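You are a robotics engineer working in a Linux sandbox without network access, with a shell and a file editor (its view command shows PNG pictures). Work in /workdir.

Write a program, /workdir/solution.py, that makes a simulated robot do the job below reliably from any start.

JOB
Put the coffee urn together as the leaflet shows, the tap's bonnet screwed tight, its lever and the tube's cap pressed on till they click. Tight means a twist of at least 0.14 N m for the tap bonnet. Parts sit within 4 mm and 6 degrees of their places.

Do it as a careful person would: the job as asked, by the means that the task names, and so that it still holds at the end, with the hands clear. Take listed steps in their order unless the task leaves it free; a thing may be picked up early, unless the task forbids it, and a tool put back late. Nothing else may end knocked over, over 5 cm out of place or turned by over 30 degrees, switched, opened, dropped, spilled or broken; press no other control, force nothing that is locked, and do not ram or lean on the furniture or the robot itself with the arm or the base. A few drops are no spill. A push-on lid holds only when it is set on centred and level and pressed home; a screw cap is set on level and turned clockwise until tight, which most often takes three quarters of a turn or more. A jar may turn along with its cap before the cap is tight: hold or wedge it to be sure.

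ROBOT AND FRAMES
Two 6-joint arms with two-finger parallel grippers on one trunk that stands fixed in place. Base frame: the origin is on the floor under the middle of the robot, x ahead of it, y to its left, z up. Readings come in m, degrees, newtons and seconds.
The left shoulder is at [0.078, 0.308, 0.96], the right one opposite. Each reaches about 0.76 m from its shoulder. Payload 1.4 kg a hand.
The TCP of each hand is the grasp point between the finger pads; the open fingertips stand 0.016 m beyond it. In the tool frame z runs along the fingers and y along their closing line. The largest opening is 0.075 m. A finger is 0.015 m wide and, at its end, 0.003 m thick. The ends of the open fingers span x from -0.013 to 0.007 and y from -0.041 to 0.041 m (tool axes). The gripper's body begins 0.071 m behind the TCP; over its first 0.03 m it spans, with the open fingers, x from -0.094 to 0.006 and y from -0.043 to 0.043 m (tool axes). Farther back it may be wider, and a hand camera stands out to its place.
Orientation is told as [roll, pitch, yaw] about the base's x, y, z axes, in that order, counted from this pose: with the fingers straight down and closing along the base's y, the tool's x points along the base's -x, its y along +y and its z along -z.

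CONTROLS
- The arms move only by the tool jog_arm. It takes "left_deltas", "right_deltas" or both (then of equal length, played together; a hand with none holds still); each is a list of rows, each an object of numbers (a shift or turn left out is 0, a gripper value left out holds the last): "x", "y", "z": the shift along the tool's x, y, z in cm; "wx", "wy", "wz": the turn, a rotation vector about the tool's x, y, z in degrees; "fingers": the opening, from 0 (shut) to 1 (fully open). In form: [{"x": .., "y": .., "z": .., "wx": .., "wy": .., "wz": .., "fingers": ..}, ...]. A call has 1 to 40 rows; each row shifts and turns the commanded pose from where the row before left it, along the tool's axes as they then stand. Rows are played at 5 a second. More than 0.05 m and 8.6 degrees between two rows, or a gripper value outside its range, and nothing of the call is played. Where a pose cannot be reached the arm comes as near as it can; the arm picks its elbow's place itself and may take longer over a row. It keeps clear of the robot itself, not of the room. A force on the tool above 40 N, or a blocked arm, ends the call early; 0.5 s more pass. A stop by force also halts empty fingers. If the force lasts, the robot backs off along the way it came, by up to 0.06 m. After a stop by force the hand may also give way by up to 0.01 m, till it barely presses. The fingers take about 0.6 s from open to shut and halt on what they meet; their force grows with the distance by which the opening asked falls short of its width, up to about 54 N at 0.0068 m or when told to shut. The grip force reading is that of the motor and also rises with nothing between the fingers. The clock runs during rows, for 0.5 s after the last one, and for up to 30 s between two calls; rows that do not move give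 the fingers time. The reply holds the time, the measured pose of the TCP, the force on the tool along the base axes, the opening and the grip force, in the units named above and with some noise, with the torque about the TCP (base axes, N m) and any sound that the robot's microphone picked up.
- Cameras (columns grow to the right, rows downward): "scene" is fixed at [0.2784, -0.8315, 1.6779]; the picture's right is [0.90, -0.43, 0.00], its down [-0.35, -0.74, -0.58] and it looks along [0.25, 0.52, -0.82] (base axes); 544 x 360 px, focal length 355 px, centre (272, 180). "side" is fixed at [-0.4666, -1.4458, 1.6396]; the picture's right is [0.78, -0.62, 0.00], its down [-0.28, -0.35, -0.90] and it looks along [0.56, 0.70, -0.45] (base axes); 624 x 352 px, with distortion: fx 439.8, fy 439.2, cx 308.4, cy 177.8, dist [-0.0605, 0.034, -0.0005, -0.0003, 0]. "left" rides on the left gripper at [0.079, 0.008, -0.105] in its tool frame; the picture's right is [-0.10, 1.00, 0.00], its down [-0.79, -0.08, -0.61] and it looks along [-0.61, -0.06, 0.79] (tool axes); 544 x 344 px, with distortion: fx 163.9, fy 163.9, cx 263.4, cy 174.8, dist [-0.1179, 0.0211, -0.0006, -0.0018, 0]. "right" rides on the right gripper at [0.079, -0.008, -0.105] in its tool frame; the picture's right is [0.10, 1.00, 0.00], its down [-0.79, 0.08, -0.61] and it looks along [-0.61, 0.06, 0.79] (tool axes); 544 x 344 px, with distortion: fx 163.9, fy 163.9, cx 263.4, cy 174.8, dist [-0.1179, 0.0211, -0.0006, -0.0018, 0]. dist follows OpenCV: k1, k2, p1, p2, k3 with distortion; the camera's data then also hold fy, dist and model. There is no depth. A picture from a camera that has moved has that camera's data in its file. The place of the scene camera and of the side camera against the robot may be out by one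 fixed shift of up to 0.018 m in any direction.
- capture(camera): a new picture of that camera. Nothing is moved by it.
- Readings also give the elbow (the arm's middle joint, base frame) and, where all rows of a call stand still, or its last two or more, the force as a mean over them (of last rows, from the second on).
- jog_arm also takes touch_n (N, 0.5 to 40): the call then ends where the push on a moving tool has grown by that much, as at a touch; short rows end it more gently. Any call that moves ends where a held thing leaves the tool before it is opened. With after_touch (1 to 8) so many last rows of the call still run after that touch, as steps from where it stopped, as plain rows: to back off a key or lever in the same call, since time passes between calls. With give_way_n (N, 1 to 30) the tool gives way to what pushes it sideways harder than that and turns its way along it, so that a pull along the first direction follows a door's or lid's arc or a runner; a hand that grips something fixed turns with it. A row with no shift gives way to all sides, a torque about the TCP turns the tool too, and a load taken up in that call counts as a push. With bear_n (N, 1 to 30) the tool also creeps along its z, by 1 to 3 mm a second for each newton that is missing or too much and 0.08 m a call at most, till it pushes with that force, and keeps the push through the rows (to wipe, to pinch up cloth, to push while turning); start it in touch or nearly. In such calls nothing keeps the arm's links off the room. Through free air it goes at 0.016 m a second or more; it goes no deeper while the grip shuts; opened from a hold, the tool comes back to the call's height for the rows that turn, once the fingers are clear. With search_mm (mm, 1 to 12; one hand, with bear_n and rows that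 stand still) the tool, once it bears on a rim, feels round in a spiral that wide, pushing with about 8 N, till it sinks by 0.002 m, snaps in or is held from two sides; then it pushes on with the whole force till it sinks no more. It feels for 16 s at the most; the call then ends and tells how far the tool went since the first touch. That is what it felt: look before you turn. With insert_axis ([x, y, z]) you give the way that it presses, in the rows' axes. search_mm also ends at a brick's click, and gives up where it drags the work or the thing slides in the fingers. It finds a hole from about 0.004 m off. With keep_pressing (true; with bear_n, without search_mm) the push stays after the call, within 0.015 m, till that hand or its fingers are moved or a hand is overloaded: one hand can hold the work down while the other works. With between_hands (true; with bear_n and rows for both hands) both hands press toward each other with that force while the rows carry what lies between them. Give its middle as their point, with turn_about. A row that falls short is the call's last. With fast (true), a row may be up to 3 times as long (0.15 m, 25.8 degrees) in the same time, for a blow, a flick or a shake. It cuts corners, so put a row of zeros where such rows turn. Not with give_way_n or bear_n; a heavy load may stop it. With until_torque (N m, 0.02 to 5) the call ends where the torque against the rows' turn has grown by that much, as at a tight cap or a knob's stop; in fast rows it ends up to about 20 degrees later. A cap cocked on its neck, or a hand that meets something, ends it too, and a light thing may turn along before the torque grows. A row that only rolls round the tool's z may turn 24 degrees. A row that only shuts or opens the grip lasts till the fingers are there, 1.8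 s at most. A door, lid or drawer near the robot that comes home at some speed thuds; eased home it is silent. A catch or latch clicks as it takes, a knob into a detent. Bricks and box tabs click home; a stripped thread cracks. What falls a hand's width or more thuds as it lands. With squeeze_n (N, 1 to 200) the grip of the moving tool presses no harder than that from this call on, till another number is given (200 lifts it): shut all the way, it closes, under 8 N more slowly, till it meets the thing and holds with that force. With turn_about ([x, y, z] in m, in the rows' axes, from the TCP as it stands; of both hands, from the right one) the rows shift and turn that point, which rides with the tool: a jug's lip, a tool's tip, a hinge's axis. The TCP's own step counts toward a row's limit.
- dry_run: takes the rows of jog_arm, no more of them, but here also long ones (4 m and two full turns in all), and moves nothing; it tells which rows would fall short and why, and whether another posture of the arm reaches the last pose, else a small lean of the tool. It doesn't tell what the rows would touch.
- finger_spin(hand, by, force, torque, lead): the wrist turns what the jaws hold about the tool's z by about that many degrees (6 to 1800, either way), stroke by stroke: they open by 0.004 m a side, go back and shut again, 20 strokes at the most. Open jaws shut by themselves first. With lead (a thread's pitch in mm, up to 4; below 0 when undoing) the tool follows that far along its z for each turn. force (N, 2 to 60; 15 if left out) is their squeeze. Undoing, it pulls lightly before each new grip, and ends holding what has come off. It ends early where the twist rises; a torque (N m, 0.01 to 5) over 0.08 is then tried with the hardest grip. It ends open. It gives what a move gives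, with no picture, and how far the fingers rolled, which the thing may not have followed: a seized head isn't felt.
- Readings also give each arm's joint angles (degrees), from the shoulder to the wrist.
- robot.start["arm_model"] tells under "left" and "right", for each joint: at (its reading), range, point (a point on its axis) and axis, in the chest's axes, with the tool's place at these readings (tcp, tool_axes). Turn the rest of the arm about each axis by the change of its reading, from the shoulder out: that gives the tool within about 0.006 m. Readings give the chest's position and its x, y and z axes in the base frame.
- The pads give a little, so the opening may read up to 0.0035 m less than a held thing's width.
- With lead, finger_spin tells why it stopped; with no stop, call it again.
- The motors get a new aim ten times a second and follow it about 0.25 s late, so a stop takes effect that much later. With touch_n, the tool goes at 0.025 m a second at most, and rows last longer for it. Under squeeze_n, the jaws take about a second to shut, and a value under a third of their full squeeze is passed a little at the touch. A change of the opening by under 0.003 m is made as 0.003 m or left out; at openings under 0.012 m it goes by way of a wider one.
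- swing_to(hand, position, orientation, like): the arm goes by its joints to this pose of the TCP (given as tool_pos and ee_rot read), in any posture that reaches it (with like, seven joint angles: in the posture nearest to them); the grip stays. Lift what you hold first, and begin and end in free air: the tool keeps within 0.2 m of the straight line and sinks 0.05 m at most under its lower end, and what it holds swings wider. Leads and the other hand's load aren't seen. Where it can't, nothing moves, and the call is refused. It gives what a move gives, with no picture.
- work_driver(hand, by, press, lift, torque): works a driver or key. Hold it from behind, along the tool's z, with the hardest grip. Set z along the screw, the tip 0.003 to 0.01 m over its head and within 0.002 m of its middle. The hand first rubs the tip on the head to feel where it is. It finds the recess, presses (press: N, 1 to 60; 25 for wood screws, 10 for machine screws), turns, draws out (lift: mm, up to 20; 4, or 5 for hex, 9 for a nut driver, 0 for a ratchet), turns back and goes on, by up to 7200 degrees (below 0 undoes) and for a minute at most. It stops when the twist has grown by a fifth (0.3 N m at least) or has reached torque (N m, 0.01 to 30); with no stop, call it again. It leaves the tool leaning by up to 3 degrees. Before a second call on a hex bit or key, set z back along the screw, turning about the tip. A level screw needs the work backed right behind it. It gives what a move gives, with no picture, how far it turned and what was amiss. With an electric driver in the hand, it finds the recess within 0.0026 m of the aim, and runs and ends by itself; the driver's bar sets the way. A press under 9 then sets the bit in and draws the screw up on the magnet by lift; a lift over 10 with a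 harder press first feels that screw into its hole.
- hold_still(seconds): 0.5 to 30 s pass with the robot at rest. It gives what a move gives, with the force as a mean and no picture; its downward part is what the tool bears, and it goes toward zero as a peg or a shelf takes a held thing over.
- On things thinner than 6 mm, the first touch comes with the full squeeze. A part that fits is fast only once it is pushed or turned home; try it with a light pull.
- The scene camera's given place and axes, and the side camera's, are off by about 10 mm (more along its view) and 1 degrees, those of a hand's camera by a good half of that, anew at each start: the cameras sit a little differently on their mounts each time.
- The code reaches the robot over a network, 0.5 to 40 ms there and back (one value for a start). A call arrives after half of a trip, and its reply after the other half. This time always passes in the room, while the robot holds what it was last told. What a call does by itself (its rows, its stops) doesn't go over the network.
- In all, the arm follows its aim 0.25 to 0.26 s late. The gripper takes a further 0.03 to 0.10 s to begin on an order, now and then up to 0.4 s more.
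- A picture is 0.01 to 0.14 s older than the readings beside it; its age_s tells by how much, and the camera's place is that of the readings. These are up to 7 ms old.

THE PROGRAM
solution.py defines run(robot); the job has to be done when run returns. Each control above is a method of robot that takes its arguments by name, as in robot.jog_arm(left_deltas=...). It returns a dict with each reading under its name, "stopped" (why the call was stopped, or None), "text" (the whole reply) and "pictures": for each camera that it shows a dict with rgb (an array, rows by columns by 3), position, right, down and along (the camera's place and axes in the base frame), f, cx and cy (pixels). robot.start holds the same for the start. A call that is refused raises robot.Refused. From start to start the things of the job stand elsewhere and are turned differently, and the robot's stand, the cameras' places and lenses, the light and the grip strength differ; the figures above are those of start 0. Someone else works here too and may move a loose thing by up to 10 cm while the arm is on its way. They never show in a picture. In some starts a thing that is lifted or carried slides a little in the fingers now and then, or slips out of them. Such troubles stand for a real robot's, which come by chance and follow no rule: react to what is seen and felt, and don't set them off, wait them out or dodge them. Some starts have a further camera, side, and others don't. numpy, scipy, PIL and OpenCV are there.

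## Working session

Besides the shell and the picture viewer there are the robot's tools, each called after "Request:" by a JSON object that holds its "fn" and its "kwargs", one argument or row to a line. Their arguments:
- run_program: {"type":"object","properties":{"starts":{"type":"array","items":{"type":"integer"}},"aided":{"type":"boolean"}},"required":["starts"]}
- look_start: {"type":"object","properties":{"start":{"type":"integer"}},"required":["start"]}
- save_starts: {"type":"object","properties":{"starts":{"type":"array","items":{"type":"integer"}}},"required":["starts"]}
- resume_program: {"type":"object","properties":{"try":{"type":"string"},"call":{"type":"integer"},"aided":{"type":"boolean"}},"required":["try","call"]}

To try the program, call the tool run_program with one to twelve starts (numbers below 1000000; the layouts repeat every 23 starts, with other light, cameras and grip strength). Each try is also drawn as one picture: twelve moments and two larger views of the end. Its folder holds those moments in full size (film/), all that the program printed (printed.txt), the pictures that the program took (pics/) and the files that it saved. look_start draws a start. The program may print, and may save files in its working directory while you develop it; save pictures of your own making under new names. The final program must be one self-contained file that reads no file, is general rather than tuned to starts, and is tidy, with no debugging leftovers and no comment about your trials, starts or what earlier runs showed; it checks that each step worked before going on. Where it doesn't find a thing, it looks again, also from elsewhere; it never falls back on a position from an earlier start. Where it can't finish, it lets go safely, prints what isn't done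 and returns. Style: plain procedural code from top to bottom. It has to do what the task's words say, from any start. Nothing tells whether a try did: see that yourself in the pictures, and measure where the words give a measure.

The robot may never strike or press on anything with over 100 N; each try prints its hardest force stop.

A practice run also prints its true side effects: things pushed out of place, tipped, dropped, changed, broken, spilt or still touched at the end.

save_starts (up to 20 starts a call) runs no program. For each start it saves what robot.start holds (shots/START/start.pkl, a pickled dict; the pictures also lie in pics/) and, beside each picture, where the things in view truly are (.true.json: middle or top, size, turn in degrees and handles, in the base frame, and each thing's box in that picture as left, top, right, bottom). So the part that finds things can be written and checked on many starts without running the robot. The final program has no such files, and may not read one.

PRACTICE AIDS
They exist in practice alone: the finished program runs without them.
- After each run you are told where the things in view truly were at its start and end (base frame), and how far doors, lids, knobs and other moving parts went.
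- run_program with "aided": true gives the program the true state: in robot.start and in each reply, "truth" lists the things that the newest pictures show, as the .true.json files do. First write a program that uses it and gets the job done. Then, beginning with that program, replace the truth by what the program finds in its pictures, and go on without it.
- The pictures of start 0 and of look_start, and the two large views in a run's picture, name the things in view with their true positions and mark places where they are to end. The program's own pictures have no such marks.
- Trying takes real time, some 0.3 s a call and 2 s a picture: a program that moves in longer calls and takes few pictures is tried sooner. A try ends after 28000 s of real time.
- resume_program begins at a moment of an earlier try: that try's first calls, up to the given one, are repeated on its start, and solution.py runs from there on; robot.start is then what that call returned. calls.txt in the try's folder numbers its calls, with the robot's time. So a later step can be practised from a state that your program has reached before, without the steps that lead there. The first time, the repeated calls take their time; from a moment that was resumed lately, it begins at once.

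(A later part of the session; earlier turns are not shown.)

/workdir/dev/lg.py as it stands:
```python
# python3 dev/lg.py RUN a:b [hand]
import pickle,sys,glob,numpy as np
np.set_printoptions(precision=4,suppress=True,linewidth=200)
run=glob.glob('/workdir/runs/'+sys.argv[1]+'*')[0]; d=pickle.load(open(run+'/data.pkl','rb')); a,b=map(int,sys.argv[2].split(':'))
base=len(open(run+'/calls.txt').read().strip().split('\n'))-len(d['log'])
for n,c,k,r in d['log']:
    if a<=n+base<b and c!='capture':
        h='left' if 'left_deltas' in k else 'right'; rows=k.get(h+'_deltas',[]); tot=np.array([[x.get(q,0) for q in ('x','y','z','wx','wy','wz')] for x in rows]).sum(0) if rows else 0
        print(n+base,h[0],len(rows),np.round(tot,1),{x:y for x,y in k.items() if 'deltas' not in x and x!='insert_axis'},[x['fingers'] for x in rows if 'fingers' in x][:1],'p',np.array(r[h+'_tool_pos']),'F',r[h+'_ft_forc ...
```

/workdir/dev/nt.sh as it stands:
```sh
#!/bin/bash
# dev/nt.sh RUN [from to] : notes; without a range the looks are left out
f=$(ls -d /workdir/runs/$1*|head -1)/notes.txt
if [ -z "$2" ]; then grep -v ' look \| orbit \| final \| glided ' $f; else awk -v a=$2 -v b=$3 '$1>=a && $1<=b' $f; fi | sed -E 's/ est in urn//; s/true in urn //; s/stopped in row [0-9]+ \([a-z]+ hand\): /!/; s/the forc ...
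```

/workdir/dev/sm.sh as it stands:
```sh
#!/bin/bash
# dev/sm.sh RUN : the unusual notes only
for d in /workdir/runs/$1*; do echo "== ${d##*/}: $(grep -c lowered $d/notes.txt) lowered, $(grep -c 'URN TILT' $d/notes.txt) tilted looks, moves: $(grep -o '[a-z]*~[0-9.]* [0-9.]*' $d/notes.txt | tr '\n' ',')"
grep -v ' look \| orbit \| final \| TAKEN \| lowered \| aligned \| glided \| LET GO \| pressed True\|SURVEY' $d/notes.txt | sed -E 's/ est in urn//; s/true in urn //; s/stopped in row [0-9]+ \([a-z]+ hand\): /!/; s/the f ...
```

```bash
cd /workdir; dev/sm.sh 044 | head -120
```

```text
== 044_start10: 15 lowered, 0 tilted looks, moves: urn~0.73 0.82,urn~0.78 0.78,urn~0.67 0.81,lever~0.69 0.77,urn~0.63 0.75,urn~0.76 0.81,urn~0.57 0.72,urn~0.65 0.76,urn~0.83 0.85,
60 117s FIND urn [0.612 -0.074] -> (([0.616, -0.088, 0.739]), 170) true (([0.622, -0.090, 0.74 ]), 170, 0)
60 117s HAULED left 0.030 planned [0.606 -0.085] 173 urn est [0.616 -0.088] 170 true [0.622 -0.090] 170 tilt 0
97 173s FIND urn [0.616 -0.115] -> (([0.621, -0.116, 0.739]), 162) true (([0.625, -0.117, 0.74 ]), 162, 0)
97 173s HAULED right 0.012 planned [0.609 -0.112] 166 urn est [0.621 -0.116] 162 true [0.625 -0.117] 162 tilt 0
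134 229s FIND urn [0.619 -0.137] -> (([0.622 , -0.136, 0.739]), 158) true (([0.626, -0.137, 0.74 ]), 158, 0)
134 229s HAULED right 0.012 planned [0.614 -0.134 ] 160 urn est [0.622 -0.136] 158 true [0.626 -0.137] 158 tilt 0
171 286s FIND urn [0.605 -0.130] -> (([0.607, -0.131, 0.739]), 160) true (([0.612, -0.133, 0.74 ]), 160, 0)
171 286s HAULED right 0.030 planned [0.607 -0.132 ] 160 urn est [0.607 -0.131] 160 true [0.612 -0.133] 160 tilt 0
593 840s FIND urn [0.553 -0.149] -> (([0.567, -0.163, 0.739]), 137) true (([0.572, -0.164, 0.74 ]), 137, 0)
593 840s HAULED right 0.012 planned [0.562 -0.165 ] 141 urn est [0.567 -0.163] 137 true [0.572 -0.164] 137 tilt 0
630 894s FIND urn [0.505 -0.315] -> (([0.510, -0.316, 0.739]), 171) true (([0.515, -0.318, 0.74 ]), 170, 0)
630 894s HAULED right 0.012 planned [0.513 -0.321] 170 urn est [0.510 -0.316] 171 true [0.515 -0.318] 170 tilt 0
630 894s TROUBLE the urn lid cannot be taken so that it goes in ['fetch'] ['F [0.8, 0.7, 0.7] w 13.6 ', 'F [0.1, -0.3, -0.7] w 13.9 '] []
634 910s TROUBLE the urn lid cannot be taken so that it goes in ['fetch'] ['F [-0.9, 0.2, -0.7] w 13.6 ', 'F [-0.3, 0.3, -2.2] w 13.9 '] []
636 910s TROUBLE the urn lid cannot be taken so that it goes in ['fetch'] ['F [-0.9, 0.2, -0.7] w 13.6 ', 'F [-0.3, 0.3, -2.2] w 13.9 '] []
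638 910s TROUBLE the urn lid cannot be taken so that it goes in ['fetch'] ['F [-0.9, 0.2, -0.7] w 13.6 ', 'F [-0.3, 0.3, -2.2] w 13.9 '] []
640 910s TROUBLE the urn lid cannot be taken so that it goes in ['fetch'] ['F [-0.9, 0.2, -0.7] w 13.6 ', 'F [-0.3, 0.3, -2.2] w 13.9 '] []
642 910s TROUBLE the urn lid cannot be taken so that it goes in ['fetch'] ['F [-0.9, 0.2, -0.7] w 13.6 ', 'F [-0.3, 0.3, -2.2] w 13.9 '] []
644 910s TROUBLE the urn lid cannot be taken so that it goes in ['fetch'] ['F [-0.9, 0.2, -0.7] w 13.6 ', 'F [-0.3, 0.3, -2.2] w 13.9 '] []
646 910s TROUBLE the urn lid cannot be taken so that it goes in ['fetch'] ['F [-0.9, 0.2, -0.7] w 13.6 ', 'F [-0.3, 0.3, -2.2] w 13.9 '] []
648 987s END ['urn lid'] real 2365
== 044_start11: 10 lowered, 0 tilted looks, moves: urn~0.83 0.89,lever~0.54 0.77,lever~0.54 1.00,urn~0.71 0.74,
74 140s FIND urn [0.582 -0.092] -> (([0.618, -0.123, 0.739]), 167) true (([0.618, -0.122, 0.74 ]), 166, 0)
74 140s HAULED right 0.030 planned [0.526 -0.081] 164 urn est [0.618 -0.123] 167 true [0.618 -0.122] 166 tilt 0
111 198s FIND urn [0.523 -0.090] -> (([0.522, -0.091, 0.74 ]), 163) true (([0.523, -0.089, 0.74 ]), 162, 0)
111 198s HAULED right 0.030 planned [0.518 -0.088] 162 urn est [0.522 -0.091] 163 true [0.523 -0.089] 162 tilt 0
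342 529s TROUBLE the right arm was stopped: !the held thing left the tool; the commanded pose is now the measured one ['put_in', 'sight', 'travel'] ["F [1.1, 0.7, 1.5] w 34.7 stopped in row 10 (right hand): the held thing lef ['he
344 531s TROUBLE the tube cap has slipped out of the right hand ['check_hold'] ['F [0.0, 0.5, 0.3] w 34.7 ', 'F [-1.0, -0.3, -1.3] w 45.6 '] [('tube cap', [0.88, -0.108, 0.755], 90, 28.0)]
369 567s FIND tube cap [0.502 -0.309] -> (([0.633, -0.409, 0.74 ]), 0) true (([0.92 , -0.087, 0.74 ]), 26, 90)
372 575s TROUBLE the tube cap is not where it was ['fetch', 'take', 'approach', 'expect', 'lose'] ['F [-0.4, -0.6, 0.2] w 14.0 ', 'F [-2.6, 0.6, -0.3] w 45.2 '] [('tube cap', [0.92, -0.087, 0.755], 90, 26.0)]
393 605s FIND tube cap [0.633 -0.409] -> None true (([0.92 , -0.087, 0.74 ]), 26, 90)
412 634s FIND tube cap [0.633 -0.409] -> None true (([0.92 , -0.087, 0.74 ]), 26, 90)
431 661s FIND tube cap [0.633 -0.409] -> None true (([0.92 , -0.087, 0.74 ]), 26, 90)
431 661s TROUBLE the tube cap is not found ['fetch'] ['F [0.0, -1.0, -0.9] w 14.0 ', 'F [0.8, 0.0, -0.2] w 14.0 '] [('tube cap', [0.92, -0.087, 0.755], 90, 26.0)]
452 695s FIND tube cap [0.633 -0.409] -> None true (([0.92 , -0.087, 0.74 ]), 26, 90)
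471 724s FIND tube cap [0.633 -0.409] -> None true (([0.92 , -0.087, 0.74 ]), 26, 90)
490 751s FIND tube cap [0.633 -0.409] -> None true (([0.92 , -0.087, 0.74 ]), 26, 90)
490 751s TROUBLE the tube cap is not found ['fetch'] ['F [0.9, -0.1, 0.4] w 14.0 ', 'F [0.2, 0.8, 0.7] w 14.0 '] [('tube cap', [0.92, -0.087, 0.755], 90, 26.0)]
511 785s FIND tube cap [0.633 -0.409 ] -> None true (([0.92 , -0.087, 0.74 ]), 26, 90)
530 813s FIND tube cap [0.633 -0.409 ] -> (([0.645, -0.415, 0.74 ]), 0) true (([0.92 , -0.087, 0.74 ]), 26, 90)
533 821s TROUBLE the tube cap is not where it was ['fetch', 'take', 'approach', 'expect', 'lose'] ['F [-1.4, -0.6, -0.2] w 14.0 ', 'F [-2.8, 0.3, 0.3] w 44.9 '] [('tube cap', [0.92, -0.087, 0.755], 90, 26.0)]
554 851s FIND tube cap [0.645 -0.415] -> None true (([0.92 , -0.087, 0.74 ]), 26, 90)
573 879s FIND tube cap [0.645 -0.415] -> None true (([0.92 , -0.087, 0.74 ]), 26, 90)
592 907s FIND tube cap [0.645 -0.415] -> None true (([0.92 , -0.087, 0.74 ]), 26, 90)
592 907s TROUBLE the tube cap is not found ['fetch'] ['F [0.0, 0.8, 0.1] w 14.0 ', 'F [-0.7, 0.4, -0.7] w 14.0 '] [('tube cap', [0.92, -0.087, 0.755], 90, 26.0)]
613 940s FIND tube cap [0.645 -0.415] -> None true (([0.92 , -0.087, 0.74 ]), 26, 90)
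632 968s FIND tube cap [0.645 -0.415] -> (([0.665, -0.426, 0.74 ]), 0) true (([0.92 , -0.087, 0.74 ]), 26, 90)
635 976s TROUBLE the tube cap is not where it was ['fetch', 'take', 'approach', 'expect', 'lose'] ['F [0.2, -0.1, 0.4] w 14.0 ', 'F [-2.5, 0.5, -0.7] w 44.9 '] [('tube cap', [0.92, -0.087, 0.755], 90, 26.0)]
637 981s END ['tube cap', 'stem', 'basket', 'spreader plate', 'urn lid'] real 1953
== 044_start12: 16 lowered, 0 tilted looks, moves: urn~0.87 0.93,urn~0.66 0.71,urn~0.78 0.92,basket~0.87 0.92,urn~0.66 0.74,urn~0.78 0.84,
73 137s FIND urn [0.685 0.096] -> (([0.703, 0.116, 0.739]), -135) true (([0.700, 0.115, 0.74 ]), -135, 0)
73 137s HAULED right 0.030 planned [0.653 0.071] -137 urn est [0.703 0.116] -135 true [0.700 0.115] -135 tilt 0
107 190s FIND urn [0.622 0.033] -> (([0.664, 0.05 , 0.739]), -145) true (([0.662, 0.05 , 0.74 ]), -145, 0)
107 190s HAULED right 0.030 planned [0.547 -0.005] -150 urn est [0.664 0.05 ] -145 true [0.662 0.05 ] -145 tilt 0
144 249s FIND urn [0.549 -0.003] -> (([0.549, 0.003, 0.74 ]), -151) true (([0.547, 0.004, 0.74 ]), -151, 0)
144 249s HAULED right 0.030 planned [0.539 -0.007] -154 urn est [0.549 0.003] -151 true [0.547 0.004] -151 tilt 0
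539 784s END [] real 1843
== 044_start22: 14 lowered, 0 tilted looks, moves: urn~0.75 0.88,urn~0.82 0.86,urn~0.83 0.95,urn~0.61 0.76,stem~0.67 0.75,urn~0.80 0.86,urn~0.85 0.91,
74 140s FIND urn [0.52 -0.057] -> (([0.564, -0.054, 0.739]), -176) true (([0.556, -0.055, 0.74 ]), -176, 0)
74 140s HAULED right 0.030 planned [0.535 -0.066] 178 urn est [0.564 -0.054] -176 true [0.556 -0.055] -176 tilt 0
414 596s TROUBLE the right arm was stopped: !the held thing left the tool; the commanded pose is now the measured one ['put_in', 'travel'] ['F [-0.2, -0.1, -0.4] w 35.1 stopped in row 5 (right hand): the held thing left ', 'F [-2.
416 598s TROUBLE the spreader plate has slipped out of the right hand ['check_hold'] ['F [-0.2, -0.6, -0.1] w 35.1 ', 'F [-3.6, -1.9, -1.6] w 47.3 '] [('spreader plate', [0.545, -0.057, 0.985], 13, 103.0)]
437 628s FIND spreader plate [0.532 -0.067] -> None true (([0.545, -0.057, 0.961]), 103, 13)
456 655s FIND spreader plate [0.532 -0.067] -> None true (([0.545, -0.057, 0.961]), 103, 13)
475 682s FIND spreader plate [0.532 -0.067] -> None true (([0.545, -0.057, 0.961]), 103, 13)
475 682s TROUBLE the spreader plate is not found ['fetch'] ['F [-1.2, -1.4, -1.2] w 13.9 ', 'F [0.0, -0.3, 1.3] w 14.5 '] [('spreader plate', [0.545, -0.057, 0.985], 13, 103.0)]
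496 713s FIND spreader plate [0.532 -0.067] -> None true (([0.545, -0.057, 0.961]), 103, 13)
515 740s FIND spreader plate [0.532 -0.067] -> None true (([0.545, -0.057, 0.961]), 103, 13)
534 765s FIND spreader plate [0.532 -0.067] -> None true (([0.545, -0.057, 0.961]), 103, 13)
534 765s TROUBLE the spreader plate is not found ['fetch'] ['F [1.3, 1.1, 1.3] w 13.9 ', 'F [-0.8, 0.1, -1.3] w 14.5 '] [('spreader plate', [0.545, -0.057, 0.985], 13, 103.0)]
555 797s FIND spreader plate [0.532 -0.067] -> None true (([0.545, -0.057, 0.961]), 103, 13)
574 824s FIND spreader plate [0.532 -0.067] -> None true (([0.545, -0.057, 0.961]), 103, 13)
593 849s FIND spreader plate [0.532 -0.067] -> None true (([0.545, -0.057, 0.961]), 103, 13)
593 849s TROUBLE the spreader plate is not found ['fetch'] ['F [-0.4, -0.3, 0.5] w 13.9 ', 'F [0.6, 0.9, 1.1] w 14.5 '] [('spreader plate', [0.545, -0.057, 0.985], 13, 103.0)]
614 880s FIND spreader plate [0.532 -0.067] -> None true (([0.545, -0.057, 0.961]), 103, 13)
633 907s FIND spreader plate [0.532 -0.067] -> None true (([0.545, -0.057, 0.961]), 103, 13)
652 932s FIND spreader plate [0.532 -0.067] -> None true (([0.545, -0.057, 0.961]), 103, 13)
652 932s TROUBLE the spreader plate is not found ['fetch'] ['F [-0.2, 0.0, -0.8] w 13.9 ', 'F [0.6, -1.1, 1.5] w 14.5 '] [('spreader plate', [0.545, -0.057, 0.985], 13, 103.0)]
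673 964s FIND spreader plate [0.532 -0.067] -> None true (([0.545, -0.057, 0.961]), 103, 13)
692 990s FIND spreader plate [0.532 -0.067] -> None true (([0.545, -0.057, 0.961]), 103, 13)
711 1016s FIND spreader plate [0.532 -0.067] -> None true (([0.545, -0.057, 0.961]), 103, 13)
711 1016s TROUBLE the spreader plate is not found ['fetch'] ['F [0.6, 0.5, 1.8] w 13.9 ', 'F [-1.0, 0.6, -1.2] w 14.5 '] [('spreader plate', [0.545, -0.057, 0.985], 13, 103.0)]
732 1047s FIND spreader plate [0.532 -0.067] -> None true (([0.545, -0.057, 0.961]), 103, 13)
751 1074s FIND spreader plate [0.532 -0.067] -> None true (([0.545, -0.057, 0.961]), 103, 13)
770 1100s FIND spreader plate [0.532 -0.067] -> None true (([0.545, -0.057, 0.961]), 103, 13)
770 1100s TROUBLE the spreader plate is not found ['fetch'] ['F [0.8, 0.3, 0.7] w 13.9 ', 'F [0.5, 0.9, 0.5] w 14.5 '] [('spreader plate', [0.545, -0.057, 0.985], 13, 103.0)]
770 1100s END ['spreader plate', 'urn lid'] real 2220
== 044_start4: 33 lowered, 0 tilted looks, moves: urn~0.48 0.63,urn~0.64 0.69,urn~0.71 0.75,urn~0.61 0.86,urn~0.60 0.69,basket~0.92 0.93,urn~0.42 0.69,urn~0.56 0.64,urn~0.55 0.62,urn~0.63 0.69,urn~0.69 0.80,urn~0.73 0.96,urn~0.79 0.84,urn~0.61 0.75,urn~0.67 0.82,urn~0.71 0.69,urn~0.56 0.96,urn~0.71 0.83,urn~0.50 0.62,urn~0.43 0.59,urn~0.75 0.86,
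77 138s FIND urn [0.612 0.103] -> (([0.612, 0.102, 0.739]), 29) true (([0.613, 0.110, 0.74 ]), 29, 0)
77 138s HAULED right 0.012 planned [0.614 0.097] 28 urn est [0.612 0.102] 29 true [0.613 0.110] 29 tilt 0
115 194s FIND urn [0.583 0.078] -> (([0.581, 0.073, 0.739]), 61) true (([0.582, 0.082, 0.74 ]), 62, 0)
115 194s HAULED left 0.012 planned [0.588 0.081] 65 urn est [0.581 0.073] 61 true [0.582 0.082] 62 tilt 0
153 254s FIND urn [0.489 0.064] -> (([0.512, 0.121, 0.739]), 101) true (([0.513 , 0.128, 0.74 ]), 101, 0)
153 254s HAULED right 0.012 planned [0.487 0.075] 86 urn est [0.512 0.121] 101 true [0.513 0.128] 101 tilt 0
585 793s TROUBLE there is no free place for the urn lid ['put_away', 'set_down'] ['F [-1.6, 1.0, -3.4] w 34.9 ', 'F [0.1, 0.7, -1.0] w 47.0 '] []
606 826s FIND urn [0.516 0.104] -> None true (([0.512 , 0.129, 0.74 ]), 101, 0)
678 890s TROUBLE there is no free place for the urn lid ['put_away', 'set_down'] ['F [-2.7, 0.4, -2.9] w 34.9 ', 'F [-1.0, 0.6, -0.6] w 13.8 '] []
757 964s TROUBLE there is no free place for the urn lid ['put_away', 'set_down'] ['F [-2.3, 1.0, -3.0] w 34.9 ', 'F [-1.5, 0.9, -1.3] w 13.8 '] []
777 995s FIND urn [0.518 0.105] -> (([0.514, 0.122, 0.740]), 101) true (([0.512 , 0.129, 0.74 ]), 101, 0)
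796 1020s END [] real 2525
== 044_start6: 17 lowered, 0 tilted looks, moves: bonnet~0.57 0.66,urn~0.77 0.81,urn~0.72 0.79,urn~0.71 0.82,urn~0.78 0.83,bonnet~0.70 0.81,urn~0.77 0.81,bonnet~0.56 0.67,lever~0.85 0.92,urn~0.76 0.82,urn~0.76 0.78,urn~0.81 0.87,urn~0.73 0.77,lid~0.45 0.83,
60 115s FIND urn [0.640 -0.090] -> (([0.638, -0.093, 0.739]), 100) true (([0.636, -0.095, 0.74 ]), 100, 0)
60 115s HAULED right 0.012 planned [0.635 -0.09 ] 101 urn est [0.638 -0.093] 100 true [0.636 -0.095] 100 tilt 0
115 203s FIND urn [0.602 -0.140] -> (([0.590, -0.123, 0.74 ]), 129) true (([0.587, -0.125, 0.74 ]), 129, 0)
115 203s HAULED right 0.012 planned [0.596 -0.128] 125 urn est [0.590 -0.123] 129 true [0.587 -0.125] 129 tilt 0
181 285s TROUBLE the bonnet is not where it was ['fetch', 'take', 'approach', 'expect', 'lose'] ['F [1.0, 0.7, 0.0] w 32.9 ', 'F [0.3, 0.6, 1.3] w 58.7 '] [('bonnet', [0.527, -0.403, 0.749], 0, -86.0)]
212 338s FIND bonnet [0.460 -0.360] -> (([0.543, -0.408, 0.740]), 0) true (([0.541, -0.411, 0.74 ]), -87, 0)
504 738s TROUBLE the right arm was stopped: !the held thing left the tool; the commanded pose is now the measured one ['put_in', 'sight', 'travel'] ['F [0.7, 0.9, 0.7] w 35.0 stopped in row 6 (right hand): the held thing left ', '
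506 740s TROUBLE the spreader plate has slipped out of the right hand ['check_hold'] ['F [0.0, 0.4, 0.0] w 35.0 ', 'F [0.3, -0.1, -0.3] w 47.8 '] [('spreader plate', [0.517, -0.517, 0.748], 0, 29.0)]
532 779s FIND spreader plate [0.545 -0.491] -> (([0.519, -0.514, 0.74 ]), 0) true (([0.517, -0.517, 0.74 ]), 29, 0)
541 793s TROUBLE the right hand was stopped: !the held thing left the tool; the commanded pose is now the measured one ['fetch', 'take', 'glide'] ['F [-0.9, -0.3, -0.7] w 14.0 stopped in row 4 (right hand): the held thing left ', 
543 796s TROUBLE the spreader plate has slipped out of the right hand ['check_hold'] ['F [-0.4, 0.5, -0.2] w 14.0 ', 'F [1.0, -0.4, -0.9] w 47.8 '] [('spreader plate', [0.513, -0.517, 0.748], 0, 29.0)]
568 833s FIND spreader plate [0.515 -0.516] -> (([0.515, -0.514, 0.740]), 0) true (([0.513, -0.517, 0.74 ]), 29, 0)
637 929s FIND urn [0.514 -0.092] -> (([0.495, -0.100, 0.739]), 70) true (([0.493, -0.102, 0.74 ]), 71, 0)
637 929s HAULED right 0.012 planned [0.487 -0.089] 76 urn est [0.495 -0.100] 70 true [0.493 -0.102] 71 tilt 0
680 983s END [] real 2241
== 044_start7: 20 lowered, 0 tilted looks, moves: urn~0.74 0.79,urn~0.69 0.76,urn~0.64 0.77,basket~0.57 0.96,urn~0.57 0.76,urn~0.52 0.84,urn~0.77 0.95,urn~0.75 0.81,urn~0.77 0.86,
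76 140s FIND urn [0.538 -0.005] -> (([0.540, 0.002, 0.739]), -169) true (([0.540, -0.002 , 0.74 ]), -169, 0)
76 140s HAULED right 0.030 planned [0.535 -0.003] -172 urn est [0.540 0.002] -169 true [0.540 -0.002 ] -169 tilt 0
```

```bash
cd /workdir; ls runs | wc -l; ls runs | tr '\n' ' ' | cut -c1-3000; echo; grep -H "slipped out" runs/*/notes.txt | sed -E 's/runs\///; s/notes.txt://; s/TROUBLE the //; s/has slipped out of the//; s/\[.check_hold.\]//; s/F \[[^]]*\]//g' | cut -c1-200
```

```text
75
004_start0 005_start21 006_start21 007_start10 008_start21 008_start5 009_start21 010_start12 010_start13 010_start15 010_start19 010_start22 010_start4 011_start18 012_start18 013_start18 014_start18 015_start18 016_start18 017_start18 018_start18 019_start18 020_start18 021_start18 022_start18 023_start18 024_start18 025_start18 026_start18 027_start18 028_start11 028_start15 028_start3 028_start8 029_start15 029_start3 030_start15 030_start3 031_start3 032_start0 032_start1 032_start13 032_start2 032_start22 032_start4 032_start5 032_start6 032_start7 032_start9 033_start22 034_start22 035_start22 036_start22 037_start22 038_start22 039_start22 040_start7 041_start2 042_start53 043_start10 043_start11 043_start12 043_start22 043_start4 043_start6 043_start7 043_start8 044_start10 044_start11 044_start12 044_start22 044_start4 044_start6 044_start7 044_start8 

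032_start1/542 752s pump stem  right hand  [' w 44.8  ', ' w 25.8  '] [('pump stem', [0.6, -0.173, 0.835], 0, 32.0)]
032_start13/271 434s tap lever  left hand ['put_away', 'set_down', 'check_hold'] [' w 35.8  ', ' w 14.0  '] [('tap lever', [0.197, 0.716, 0.766], 0, -106.0)]
032_start6/392 595s pump stem  right hand  [' w 35.0  ', ' w 26.0  '] [('pump stem', [0.447, -0.232, 0.835], 0, -170.0)]
032_start6/426 642s pump stem  right hand  [' w 13.8  ', ' w 26.0  '] [('pump stem', [0.446, -0.233, 0.835], 0, -171.0)]
044_start11/344 531s tube cap  right hand  [' w 34.7  ', ' w 45.6  '] [('tube cap', [0.88, -0.108, 0.755], 90, 28.0)]
044_start22/416 598s spreader plate  right hand  [' w 35.1  ', ' w 47.3  '] [('spreader plate', [0.545, -0.057, 0.985], 13, 103.0)]
044_start6/506 740s spreader plate  right hand  [' w 35.0  ', ' w 47.8  '] [('spreader plate', [0.517, -0.517, 0.748], 0, 29.0)]
044_start6/543 796s spreader plate  right hand  [' w 14.0  ', ' w 47.8  '] [('spreader plate', [0.513, -0.517, 0.748], 0, 29.0)]
```

```bash
cd /workdir; cat dev/tools.py dev/load.py | cut -c1-260
```

```text
# ---- development helpers (exec'd after the source parts)
import pickle, time
np.set_printoptions(precision=4, suppress=True, linewidth=170)
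LOG, SHOTS, TRUTH = [], [], {}
_call = call
def note_truth(r):
    t = r.get('truth')
    if t:
        for x in (t if isinstance(t, list) else t['things']): TRUTH[x['name']] = x
def call(control, **k):
    r = _call(control, **k); note_truth(r)
    LOG.append((len(LOG) + 1, control, k, {a: b for a, b in r.items() if a != 'pictures'}))
    if control == 'capture':
        p = dict(r['pictures'][k['camera']])
        p.update(cam=k['camera'], n=len(LOG), tag=NOW.get('tag', ''), read={a: b for a, b in NOW['reading'].items() if a not in ('pictures', 'truth', 'text', 'arm_model')}, truth=dict(TRUTH), held=dict(HELD), on=dict(ON), bent=dict(BENT), pose={a: b.copy() for
        SHOTS.append(p)
    return r
def shot(cam, tag=''):
    NOW['tag'] = tag; return call('capture', camera=cam)['pictures'][cam]
def true_pose(t):
    c = np.array(t['centre'], float); y = t['yaw']
    if t['name'] == URN:
        y -= 90; c[:2] -= 0.04184 * np.array([np.cos(np.radians(y)), np.sin(np.radians(y))])
    return standing(c[0], c[1], y, t['foot_top_z'][0])
def use_truth():
    for n, t in TRUTH.items():
        if n in SHAPES and n not in HELD.values(): believe(n, true_pose(t), doubt(0.5, 0.2, 0.1, 0.5))
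def show(hand, tag=''):
    r = NOW['reading']
    extra = [l for l in r['text'].split('\n') if not l.startswith(('left_', 'right_', 'chest', 'time', 'left joints', 'right joints'))]
    print(len(LOG), tag, 't', r['time'], 'p', reading(hand, 'tool_pos'), 'F', r.get(hand + '_mean force', r[hand + '_ft_force']), 'T', r[hand + '_torque'], 'w', r[hand + '_gripper_width'], r[hand + '_gripper_force'], (r['stopped'] or '')[:60], [e for e in extr
def tr(n):
    t = TRUTH[n]; print('   truth', n, true_pose(t)[:3, 3], 'yaw', t['yaw'], 'tilt', t.get('tilt'), t['foot_top_z'])
def experiment(robot, main):
    begin(robot); note_truth(robot.start)
    try: main()
    finally: pickle.dump(dict(log=LOG, shots=SHOTS, start=dict(robot.start)), open('data.pkl', 'wb'))
CAM0 = {h: np.array(m) for h, m in dict(
    left=[[-0.10, -0.79, -0.61, 0.0794], [1.0, -0.08, -0.06, 0.0068], [0, -0.61, 0.79, -0.1034], [0, 0, 0, 1]],
    right=[[0.10, -0.79, -0.61, 0.080], [1.0, 0.08, 0.06, -0.0067], [0, -0.61, 0.79, -0.105], [0, 0, 0, 1]]).items()}
def rand_view(hand, target, dist, margin=0.035, pitch=(-15, 65), down=(0, 90), n=3000, spread=0.5):
    "a random free pose from which the target is in the clear part of the picture"
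    R = RANDOM
    ax = pointing(bearing(target - shoulder(hand)) + R.uniform(-110, 110, n), R.uniform(*pitch, n), R.normal(0, 18, n))
    d = unit(np.c_[R.uniform(-spread, spread, n), R.uniform(-0.7, -0.05, n), np.ones(n)]) * R.uniform(*dist, n)[:, None]
    p = carry(CAM0[hand], d); off = np.einsum('nij,nj->ni', ax[:, :3, :3], p)
    look = np.einsum('nij,nj->ni', ax[:, :3, :3], unit(p - CAM0[hand][:3, 3])); el = np.degrees(np.arcsin(-look[:, 2]))
    ax[:, :3, 3] = target - off; q = joints_for(hand, ax)
    ok = (slack(q) > 3) & (el > down[0]) & (el < down[1]); q = q[ok]
    if len(q): q = q[clearance(hand, q, room(hand), tool_balls(hand)) > margin]
    if not len(q): return None
    q = q[:4]; return q[np.argmin(np.abs(q - angles(hand)).max(1))]
def visit(hand, target, dist, tag, **k):
    q = rand_view(hand, np.array(target), dist, **k)
    if q is None: print('no view', tag); return
    try: travel(hand, q, 0.03)
    except Trouble as e: print(tag, e); return
    jog(hand, [{}]); shot(hand, tag); use_truth()

def draw(picture, names=None, k=2.0, gamma=0.75):
    im = cv2.resize(np.clip((picture['rgb'] / 255.) ** gamma * 255, 0, 255).astype(np.uint8), None, fx=k, fy=k, interpolation=cv2.INTER_CUBIC)
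    hand = ON[picture['camera']]
    for n in (names or [n for n in SHAPES if n in POSE] + ([hand] if hand else [])):
        pose = inverse(pose_of(picture['camera'])) @ pose_of(n)
        S_ = finger_edges(picture['width']) if n in SIDE else edge_samples(SHAPES[n], 3 * max(length(pose[:3, 3]), 0.1) / picture['f'])
        P, _, sh = outline(S_, pose)
        if n not in SIDE: sh = edge_scores(picture, S_, pose, 1)[1] & unhidden(picture, n, S_, pose)
        for u in project(picture, carry(pose, P))[sh]: cv2.circle(im, tuple(((u + .5) * k * 16 - 8).astype(int)), 12, (255, 0, 255), -1, cv2.LINE_AA, 4)
    return im
class Fake:
    class Refused(Exception): pass
    def __init__(s, start): s.start = start
def mont(ims, out='/workdir/pics/a.png', cols=3, scale=1.0, labels=None):
    import sys; sys.path.insert(0, '/workdir/dev'); import mont as M; M.mont(ims, out, cols, scale, labels)

# ---- overlays, checkpoints
import os
VERB = dict(fit=[], on=True, base=0)
_trial = trial
def trial(picture, name, *a, **k):
    f = _trial(picture, name, *a, **k); VERB.setdefault('all', []).append(f); return f
_observe = observe
def observe(picture, name, *a, **k):
    was = POSE[name].copy() if ON.get(name) in SIDE and name in GRIPS else None
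    VERB['all'] = []; r = _observe(picture, name, *a, **k); VERB['pic'] = picture; fs = [f for f in VERB['all'] if f]
    if fs:
        f = ([f for f in fs if f['share'] == r] or fs)[0]
        VERB['fit'].append('%s%s%s %.2f/%d/%.0f' % ('' if r >= SEEN else '!', name.split()[-1], '' if f is fs[0] else '~%.2f' % fs[0]['share'], f['share'], f['count'], f['surprise']))
        if was is not None and f is not fs[0]:
            g = shift(z=GRIPS[name][0] / 1000); T = tool_pose(ON[name]); d = turn('z', 90 - bearing(T[:, 1]))[:3, :3] @ T[:3, :3] @ (POSE[name] @ g - was @ g)[:3, 3]
            VERB['fit'][-1] += '{fw %.1f up %.1f sw %.1f}' % (1000 * d[0], 1000 * d[2], np.degrees(Rotation.from_matrix((POSE[name] @ inverse(was))[:3, :3]).as_rotvec()[1]))
    return r
def ncall(): return VERB['base'] + len(LOG)
def note(*a):
    with open('notes.txt', 'a') as f: print(ncall(), '%.0fs' % NOW['reading']['time'], *a, file=f)
_look = look
def look(hand, *first, **k):
    VERB['fit'].clear(); r = _look(hand, *first, **k)
    os.makedirs('dbg', exist_ok=True); p = VERB['pic']
    cv2.imwrite('dbg/%04d.png' % ncall(), np.vstack([draw(p), cv2.resize(np.clip((p['rgb'] / 255.) ** .75 * 255, 0, 255).astype(np.uint8), None, fx=2, fy=2, interpolation=cv2.INTER_CUBIC)])[..., ::-1])
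    extra = ''
    if URN in TRUTH and 'truth' in NOW['reading'] and TRUTH[URN].get('tilt'): extra = 'URN TILT %s' % TRUTH[URN]['tilt']
    if hand in HELD and HELD[hand] in TRUTH and 'truth' in NOW['reading']:
        n = HELD[hand]; t = TRUTH[n]; P = pose_of(n); mid = carry(P, np.array([[0, 0, SKINS[n][:, 2].max() / 2]]))[0]
        extra += '| held err %s tilt est %.1f true %s' % (np.round(1000 * (np.array(t['centre']) - mid), 1), np.degrees(np.arccos(min(1, P[2, 2]))), t.get('tilt'))
    note('look', hand, ' '.join(VERB['fit']), extra); return r
def checkpoint():
    pickle.dump(dict(NOW={a: b for a, b in NOW.items() if a not in ('robot', 'reading')}, POSE=POSE, ON=ON, BENT=BENT, HELD=HELD, TRUTH=TRUTH, ASTRAY=ASTRAY), open('ck%04d.pkl' % ncall(), 'wb'))
def restore(run, n, robot=None):
    d = pickle.load(open(glob.glob(f'/workdir/runs/{run}*/ck{n:04d}.pkl')[0], 'rb')); VERB['base'] = n
    for a, b in d.items(): globals()[a].update(b)
    NOW.setdefault('setbacks', 0)
    if robot is not None:
        NOW['robot'] = robot; take_readings(robot.start); note_truth(robot.start)
def resume(robot, run, n, main):
    restore(run, n, robot)
    try: main()
    finally: pickle.dump(dict(log=LOG, shots=SHOTS, start=dict(robot.start)), open('data.pkl', 'wb'))
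import glob
def rel(name, to=None):
    "true place of a thing in the urn's true axes (mm)"
    t = TRUTH[name]; U = true_pose(TRUTH[URN]); c = carry(inverse(U), np.array([t['centre']]))[0]
    return '%s true in urn %s z %s tilt %s yaw %.0f' % (name, np.round(1000 * c[:2], 1), np.round(1000 * (np.array(t['foot_top_z']) - TABLE), 1), t.get('tilt'), wrap(t['yaw'] - TRUTH[URN]['yaw']))
def est(name):
    P = relative(URN, name)[0]; return '%s est in urn %s tilt %.1f' % (name, np.round(1000 * P[:3, 3], 1), np.degrees(np.arccos(min(1, P[2, 2]))))

# ---- step notes
def both(name):
    return (est(name) + ' | ' + rel(name)[len(name) + 1:]) if name in TRUTH and URN in TRUTH and name in POSE else (est(name) if name in POSE and URN in POSE else name)
def state(hand):
    r = NOW['reading']; heard = [l for l in r['text'].split('\n') if l.startswith('heard')]
    return 'F %s w %.1f %s %s' % (r.get(hand + '_ft_force'), 1000 * opening(hand), (r.get('stopped') or '')[:50], heard or '')
def wrap_note(fname, after):
    f = globals()[fname]
    def g(*a, **k):
        held = dict(HELD); r = f(*a, **k)
        try: after(held, r, *a, **k)
        except Exception as e: note('NOTE FAILED', fname, repr(e))
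        return r
    globals()[fname] = g
def urn_note():
    return 'urn est %s %.0f' % (POSE[URN][:2, 3], bearing(POSE[URN][:, 0])) + (' true %s %.0f tilt %s' % (true_pose(TRUTH[URN])[:2, 3], wrap(TRUTH[URN]['yaw'] - 90), TRUTH[URN].get('tilt')) if URN in TRUTH else '')
def report(trouble):
    import traceback
    checkpoint(); note('TROUBLE', str(trouble), [f.name for f in traceback.extract_tb(trouble.__traceback__) if f.name != 'g'][2:], [state(h) for h in SIDE],
                       [(n, TRUTH[n]['centre'], TRUTH[n].get('tilt'), TRUTH[n]['yaw']) for n in ASTRAY if n in TRUTH])
def attempt(step, *arguments):
    try: step(*arguments)
    except (Trouble, ValueError) as trouble:
        print('Setback:', trouble); report(trouble); return False
    return True
if not os.environ.get('KIN'):
    def glided(held, r, hand, goal, *a):
        import inspect
        if any(f.function == 'offer' for f in inspect.stack(0)):
            note('glided', '%.1f %.1f %.1f' % tuple(1000 * turn('z', 90 - bearing(tool_pose(hand)[:, 1]))[:3, :3] @ ((tool_pose(hand) - goal) @ POSE[HELD[hand]])[:3, 3]))
    wrap_note('glide', glided)
    wrap_note('take', lambda held, r, hand, name, hold: note('TAKEN', hand, 'pitch %.0f' % np.degrees(np.arccos(-hold[2, 2])), both(name), state(hand)))
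    wrap_note('lower', lambda held, r, hand, goal: note('lowered', 'left %.1f' % (1000 * (tool_pose(hand) - goal)[2, 3]), both(HELD[hand]) if hand in HELD else '', state(hand)))
    _lower = lower
    def lower(hand, goal):
        n = HELD.get(hand)
        if n in TRUTH and URN in TRUTH and 'truth' in NOW['reading'] and off_seat(n)[0] < 15:
            # the middle of the part against the seat's axis, in the hand's heading: estimated and true
            U = true_pose(TRUTH[URN]); back = turn('z', 90 - bearing(tool_pose(hand)[:, 1]))[:2, :2]
            axis = np.array(TRUTH[PLUNGER]['centre']) if n in ON_TAP[1:] else np.array(TRUTH[GLASS]['centre']) if n == CAP else (U @ SEATS[n][0])[:3, 3]
            mid = carry(pose_of(n), np.array([[0, 0, SKINS[n][:, 2].max() / 2]]))[0]
            note('aligned', n, 'up %.0f' % off_seat(n)[1], 'est %.1f %.1f' % tuple(1000 * back @ (mid - (pose_of(URN) @ SEATS[n][0])[:3, 3])[:2]), 'true %.1f %.1f' % tuple(1000 * back @ (np.array(TRUTH[n]['centre']) - axis)[:2]), 'tilt', TRUTH[n].get('tilt'), 
        _lower(hand, goal)
    wrap_note('let_go', lambda held, r, hand, carrier: note('LET GO', both(held[hand])))
    wrap_note('haul', lambda held, r, hand, hold, width, path: note('HAULED', hand, width, 'planned', path[-1][:2, 3], '%.0f' % bearing(path[-1][:, 0]), urn_note()))
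    wrap_note('press_home', lambda held, r, hand, *a: note('pressed', r, both(HELD[hand]), state(hand)))
    wrap_note('orbit', lambda held, r, hand, name, deg, *a, **k: note('orbit %.0f went %.0f' % (deg, r[0]), r[1], both(name), reading(hand, 'torque')) if deg < 0 else None)
    wrap_note('stroke_lid_near', lambda held, r: note('DRAWN', r, both(LID)))
    _find = find
    def find(name, pictures):
        old = pose_of(name) if name in POSE else None; _find(name, pictures)
        if 'table' in NOW: note('FIND', name, None if old is None else old[:2, 3], '->', (pose_of(name)[:3, 3], round(bearing(pose_of(name)[:, 0]))) if sure(name) else None, 'true', (true_pose(TRUTH[name])[:3, 3], round(bearing(true_pose(TRUTH[name])[:, 0])), 
    wrap_note('put_in', lambda held, r, hand: checkpoint())
    wrap_note('bring_urn_near', lambda held, r, *a: checkpoint())
    wrap_note('survey', lambda held, r: (note('SURVEY', urn_note(), [n for n in SHAPES if n not in POSE]), checkpoint()))
def go_on():
    troubles = 0
    while parts_left() and troubles < 6:
        try: next_step()
        except Trouble as trouble: troubles += 1; report(trouble)
    note('END', parts_left())
    for n in SEATS: note('  final', both(n))
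def replay(run, ck, n):
    "offline: the filter of a checkpoint, with the picture of call n"
    d = pickle.load(open(glob.glob(f'/workdir/runs/{run}*/data.pkl')[0], 'rb')); restore(run, ck)
    base = len(open(glob.glob(f'/workdir/runs/{run}*/calls.txt')[0]).read().strip().split('\n')) - len(d['log'])
    s = [s for s in d['shots'] if s['n'] + base == n][0]; take_readings(s['read']); TRUTH.update(s['truth'])
    return prepare(s['cam'], s)

_run = run
def full(robot):
    note_truth(robot.start); t0 = time.time()
    try: _run(robot)
    finally:
        note('END', parts_left(), 'real %.0f' % (time.time() - t0))
        for n in SEATS: note('  final', both(n))
        pickle.dump(dict(log=LOG, shots=SHOTS, start=dict(robot.start)), open('data.pkl', 'wb'))
import glob as _g
for _f in sorted(_g.glob('/workdir/src/*.py'))+['/workdir/dev/tools.py']:
    exec(compile(open(_f).read(),_f,'exec'),globals())
```

```bash
cd /workdir; W=250 dev/nt.sh 044_start6 640 690; echo; W=230 dev/nt.sh 044_start4 495 545
```

```text
640 938s look left lid 0.82/103/3 
642 940s look left lid 0.90/135/3 
647 945s look left lid 0.63/91/1 | held err [-4.8 -1.3 -1.8] tilt est 1.5 true 2
647 945s TAKEN left pitch 55   [429.6 -26.5 24.8] tilt 1.5 | [429.2 -28.4] z [19. 75.] tilt 2 yaw 113 F [-0.4, 0.1, -2.7] w 35.2 
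650 952s look left lever 0.73/11/0 lid 0.68/91/1 | held err [-4.3 -3. 0. ] tilt est 4.8 true 5
652 955s look left lid 0.79/91/1 | held err [-3.1 -1.5 0.8] tilt est 4.8 true 5
654 957s look left lid 0.81/91/0 urn 0.80/20/1 | held err [-2.3 -0.9 0.5] tilt est 0.6 true 1
655 958s glided 1.7 0.7 -1.5
656 958s look left lid 0.79/91/0 urn 0.78/23/3 | held err [-3.3 -2.6 0.2] tilt est 0.3 true 0
657 960s glided 0.4 -0.2 0.1
658 960s look left lid 0.76/91/0 urn 0.87/23/1 | held err [-3. -2. 0.3] tilt est 0.4 true 1
659 961s glided 0.5 0.6 -0.9
660 962s glided 0.7 -0.4 3.5
660 962s aligned   up 18 est 0.2 -0.3 true -0.6 0.3 tilt 0 pitch 55
663 965s lowered left 3.6   [1.6 4.4 255.5] tilt 1.0 | [0.7 5.9] z [249. 312.] tilt 4 yaw 83 F [2.5, -3.4, 2.8] w 35.2 !
664 965s look left lid~0.45 0.83/87/1{fw -0.0 up 0.1 sw 2.9} cap 1.00/12/2 | held err [-4. -2.4 0.2] tilt est 3.9 true 4
666 967s look left lid 0.76/87/0 !urn 0.48/21/8 | held err [-3.7 -2.4 1.3] tilt est 5.1 true 5
667 969s glided 0.5 -0.5 -4.0
668 969s look left lid 0.80/87/0 urn 0.58/26/1 | held err [-2. -0.6 0.1] tilt est 0.5 true 1
669 970s glided -1.5 -0.1 -1.6
670 970s look left lid 0.85/87/0 urn 0.81/26/12 | held err [-2.5 -0.6 -0.1] tilt est 0.2 true 0
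671 971s glided 0.3 -0.5 0.6
672 972s glided 0.1 -0.1 2.4
672 972s aligned   up 17 est -1.9 -0.1 true -2.8 0.2 tilt 0 pitch 58
675 976s lowered left 2.5   [3.3 4.1 254.4] tilt 1.1 | [1.6 6.2] z [248. 313.] tilt 4 yaw 83 F [-2.1, 2.2, -1.8] w 35.2 !
676 976s look left !lid 0.40/87/2 cap 0.94/16/6 | held err [-5.4 -1.1 1.4] tilt est 1.2 true 4
678 978s LET GO   [2.7 3.1 254.7] tilt 1.1 | [1.6 6.2] z [248. 313.] tilt 4 yaw 83
679 978s look left !lid 0.45/132/11 
680 983s END [] real 2241
680 983s final  plunger [165. -0.1 78.1] tilt 0.1 | [164.5 -0.1] z [78. 132.] tilt 0 yaw 26
680 983s final  spring [165. 0. 97.] tilt 0.0 | [94.9 42.6] z [96. 112.] tilt 1 yaw 110
680 983s final  bonnet [164.8 0.1 102.4] tilt 0.5 | [164.5 -0.1] z [102. 120.] tilt 0 yaw 100
680 983s final  lever [164.9 0.2 121.7] tilt 0.3 | [164.5 -0.1] z [121. 173.] tilt 0 yaw -1
680 983s final  tube [70.8 99.5 83.5] tilt 0.2 | [70.9 99.9] z [83. 258.] tilt 0 yaw 9
680 983s final tube cap [71.1 99.5 238.4] tilt 0.7 | [70. 99.6] z [238. 263.] tilt 0 yaw -121
680 983s final  stem [-0.2 0.1 49.9] tilt 0.4 | [-0.5 0.2] z [50. 240.] tilt 0 yaw -11
680 983s final  basket [0. 0. 161.8] tilt 0.4 | [-1.5 -0.1] z [162. 232.] tilt 0 yaw -7
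680 983s final spreader plate [0.2 -0.1 224.6] tilt 0.3 | [-0.2 -0.7] z [224. 240.] tilt 0 yaw -131
680 983s final   [0. -0. 251.] tilt 0.0 | [1.6 6.2] z [248. 313.] tilt 4 yaw 83

495 707s LET GO spreader plate [-1.4 2.7 225.1] tilt 0.8 | [-1.7 1.3] z [224. 240.] tilt 0 yaw -91
496 707s look right urn 0.64/238/2 plate 1.00/60/0 board 0.85/20/0 tube 1.00/12/1 !bonnet 0.38/8/0 cap 0.56/50/1 
499 714s look left urn 0.82/238/0 board 1.00/76/0 lever 0.85/26/0 tube 0.89/47/1 bonnet 0.82/22/0 cap 0.68/31/1 lid 1.00/86/0 
500 714s look right urn 0.68/226/0 board 0.97/40/0 tube 0.96/24/0 cap 0.79/14/0 
504 720s look left lid 0.63/104/3 urn 0.67/76/3 !lever 0.17/18/6 bonnet 0.56/25/10 
506 722s look left lid 0.92/129/0 
511 727s look left lid 0.95/109/1 | held err [-3.4 9.8 -1.1] tilt est 1.3 true 1
511 727s TAKEN left pitch 40   [255.5 -139.8 26.8] tilt 1.2 | [258.7 -136.9] z [23. 77.] tilt 1 yaw 78 F [-0.1, 0.0, -3.5] w 34.9 
514 733s look left lid 0.80/107/0 | held err [-0.6 5.3 0.1] tilt est 0.4 true 0
516 736s look left lid 0.85/107/0 | held err [-0.4 6.3 0.7] tilt est 0.6 true 0
518 738s look left lid 0.80/107/0 urn 0.92/13/2 | held err [-0.3 8. 0. ] tilt est 0.8 true 1
519 739s glided 0.8 -0.2 -1.5
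520 739s look left lid 0.80/107/0 urn~0.69 0.80/15/1 | held err [0.4 8. 0.1] tilt est 0.6 true 1
521 741s glided 0.6 0.9 -0.7
522 741s look left lid 0.79/107/0 urn 0.76/17/1 | held err [0.3 7.1 0.2] tilt est 0.4 true 0
523 742s glided -0.3 -0.2 0.4
524 743s glided -0.6 -0.9 -0.6
524 743s aligned   up 14 est -1.0 -1.0 true 2.3 -3.3 tilt 0 pitch 40
526 745s lowered left 0.2   [1.2 1.7 252.1] tilt 0.7 | [-2.1 -0.6] z [251. 301.] tilt 1 yaw 48 F [-0.6, -0.4, -0.5] w 34.9 
527 745s look left lid 0.81/107/0 urn~0.73 0.96/28/7 | held err [-0.3 7.2 0.6] tilt est 0.6 true 1
529 747s look left lid 0.79/107/0 urn 0.80/10/0 | held err [-0.9 6.9 0.1] tilt est 0.6 true 1
530 748s glided -1.7 0.1 -0.7
531 748s look left lid 0.74/107/0 urn 1.00/15/0 | held err [-0.2 6.3 0.3] tilt est 0.3 true 1
532 750s glided 0.4 0.1 0.4
533 750s look left lid 0.77/107/0 urn 0.94/17/0 | held err [-0.2 6. -0.8] tilt est 0.1 true 0
534 751s glided -0.1 -1.2 -1.0
535 752s glided 0.8 0.3 2.3
535 752s aligned   up 17 est -1.1 -0.0 true 8.3 -8.1 tilt 0 pitch 39
537 754s lowered left 8.1   [0.6 3. 260. ] tilt 0.3 | [-10.1 -0.1] z [259. 308.] tilt 0 yaw 42 F [-1.2, 0.3, -1.9] w 34.9 !
538 754s look left lid 0.83/106/1 urn 0.96/27/1 | held err [-0. 7.6 0.7] tilt est 0.0 true 0
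540 756s look left lid 0.76/106/0 urn 1.00/16/0 | held err [0.2 6.4 -0.2] tilt est 1.1 true 1
541 757s glided -1.1 0.5 -1.1
542 757s look left lid 0.77/106/0 urn~0.79 0.84/19/0 | held err [0.9 7.7 -0.3] tilt est 0.3 true 0
543 758s glided 1.1 0.2 -0.2
544 758s look left lid 0.75/106/0 urn 0.70/20/0 | held err [0.7 8.2 -0.2] tilt est 0.3 true 0
545 759s glided 0.3 0.4 0.7
```

```bash
cd /workdir; python3 dev/lg.py 044_start6 659:679 | cut -c1-220; python3 dev/dbg.py 044_start6 "656:680" "(60,0,484,260)" 3 0.6 0; cat dev/dbg.py | cut -c1-250
```

```text
659 l 2 [ 0.3  0.   0.1  0.  -0.3  0.2] {} [] p [ 0.4911 -0.0924  1.0471] F [0.7, -0.6, -2.0] w 0.0352 45.7  
660 l 2 [ 0.1 -0.1  0.   0.1  0.4  0. ] {} [] p [ 0.4909 -0.0933  1.05  ] F [-3.7, 3.3, -5.7] w 0.0352 45.4  
661 l 6 [ 1.4  0.1  1.  -0.1  0.3 -0. ] {'touch_n': 6} [] p [ 0.4871 -0.089   1.0402] F [-2.2, 2.2, -3.1] w 0.0352 45.5 stopped in row 3 (left hand): the force on the tool changed by as much as was asked; the c 
662 l 4 [ 0.3 -0.2  0.8  0.4 -1.8 -0.5] {'touch_n': 6} [] p [ 0.4881 -0.0901  1.037 ] F [-1.4, 1.0, -2.5] w 0.0352 45.5 stopped in row 3 (left hand): the force on the tool changed by as much as was asked; the c 
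663 l 3 [ 0.1 -0.1  0.5 -0.  -1.5 -0.4] {'touch_n': 6} [] p [ 0.4878 -0.0907  1.0367] F [2.5, -3.4, 2.8] w 0.0352 45.7 stopped in row 2 (left hand): the force on the tool changed by as much as was asked; the c 
665 l 6 [-2.1 -0.1 -1.7  0.  -0.  -0. ] {} [] p [ 0.4859 -0.0877  1.0599] F [-0.4, 1.0, -2.8] w 0.0352 45.7  
667 l 3 [ 0.1 -0.2  0.7  0.4 -5.  -0.7] {} [] p [ 0.4896 -0.0931  1.0511] F [2.7, -2.3, -0.8] w 0.0352 45.2  
669 l 2 [ 0.1  0.   0.1  0.  -0.5  0.1] {} [] p [ 0.4886 -0.0923  1.0484] F [2.3, -1.5, -1.6] w 0.0352 45.0  
671 l 2 [ 0.1 -0.1  0.1 -0.  -0.2  0.1] {} [] p [ 0.4889 -0.0939  1.0477] F [2.1, -2.4, -1.6] w 0.0352 45.7  
672 l 2 [ 0.2  0.1  0.1 -0.2  0.1 -0. ] {} [] p [ 0.4888 -0.0936  1.048 ] F [-1.2, 2.1, -2.7] w 0.0352 45.6  
673 l 5 [ 1.3  0.1  0.9  0.1  0.2 -0.1] {'touch_n': 6} [] p [ 0.4859 -0.0906  1.0383] F [-0.6, 1.6, -1.9] w 0.0352 45.4 stopped in row 3 (left hand): the force on the tool changed by as much as was asked; the c 
674 l 3 [ 0.3 -0.1  0.7  0.5 -1.3 -0.5] {'touch_n': 6} [] p [ 0.4876 -0.0911  1.0352] F [-1.6, 1.0, -0.6] w 0.0352 45.4 stopped in row 3 (left hand): the force on the tool changed by as much as was asked; the c 
675 l 3 [ 0.1 -0.2  0.4  0.3 -0.5 -0.6] {'touch_n': 6} [] p [ 0.488  -0.0908  1.0347] F [-2.1, 2.2, -1.8] w 0.0352 45.6 stopped in row 3 (left hand): the force on the tool changed by as much as was asked; the c 
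677 l 1 [0 0 0 0 0 0] {} [0.68] p [ 0.4879 -0.0908  1.035 ] F [-0.4, 0.7, -0.3] w 0.0513 0.0  
678 l 4 [-2. -0. -4. -0.  0.  0.] {} [] p [ 0.4709 -0.0808  1.0715] F [1.0, -0.4, 0.0] w 0.0513 0.1  
# python3 dev/dbg.py RUN calls [x0,y0,x1,y1 in 1x px] [cols] [scale] [raw: 0 overlay,1 raw,2 both]
import sys,glob,cv2,numpy as np
sys.path.insert(0,'/workdir/dev');from mont import mont
run=glob.glob('/workdir/runs/'+sys.argv[1]+'*')[0];F=sorted(glob.glob(run+'/dbg/*.png'));N=[int(f[-8:-4]) for f in F]
want=set(eval('np.r_[%s]'%sys.argv[2]).tolist());c=eval(sys.argv[3]) if len(sys.argv)>3 else (170,60,370,220)
cols=int(sys.argv[4]) if len(sys.argv)>4 else 4;sc=float(sys.argv[5]) if len(sys.argv)>5 else 1;raw=int(sys.argv[6]) if len(sys.argv)>6 else 0
ims=[];L=[]
for f,n in zip(F,N):
    if n in want:
        im=cv2.imread(f)[...,::-1];h=im.shape[0]//2
        for k in ([0,1] if raw==2 else [raw]): ims.append(im[k*h:(k+1)*h][2*c[1]:2*c[3],2*c[0]:2*c[2]]);L.append(n)
mont(ims,'/workdir/pics/a.png',cols,sc,L)
```

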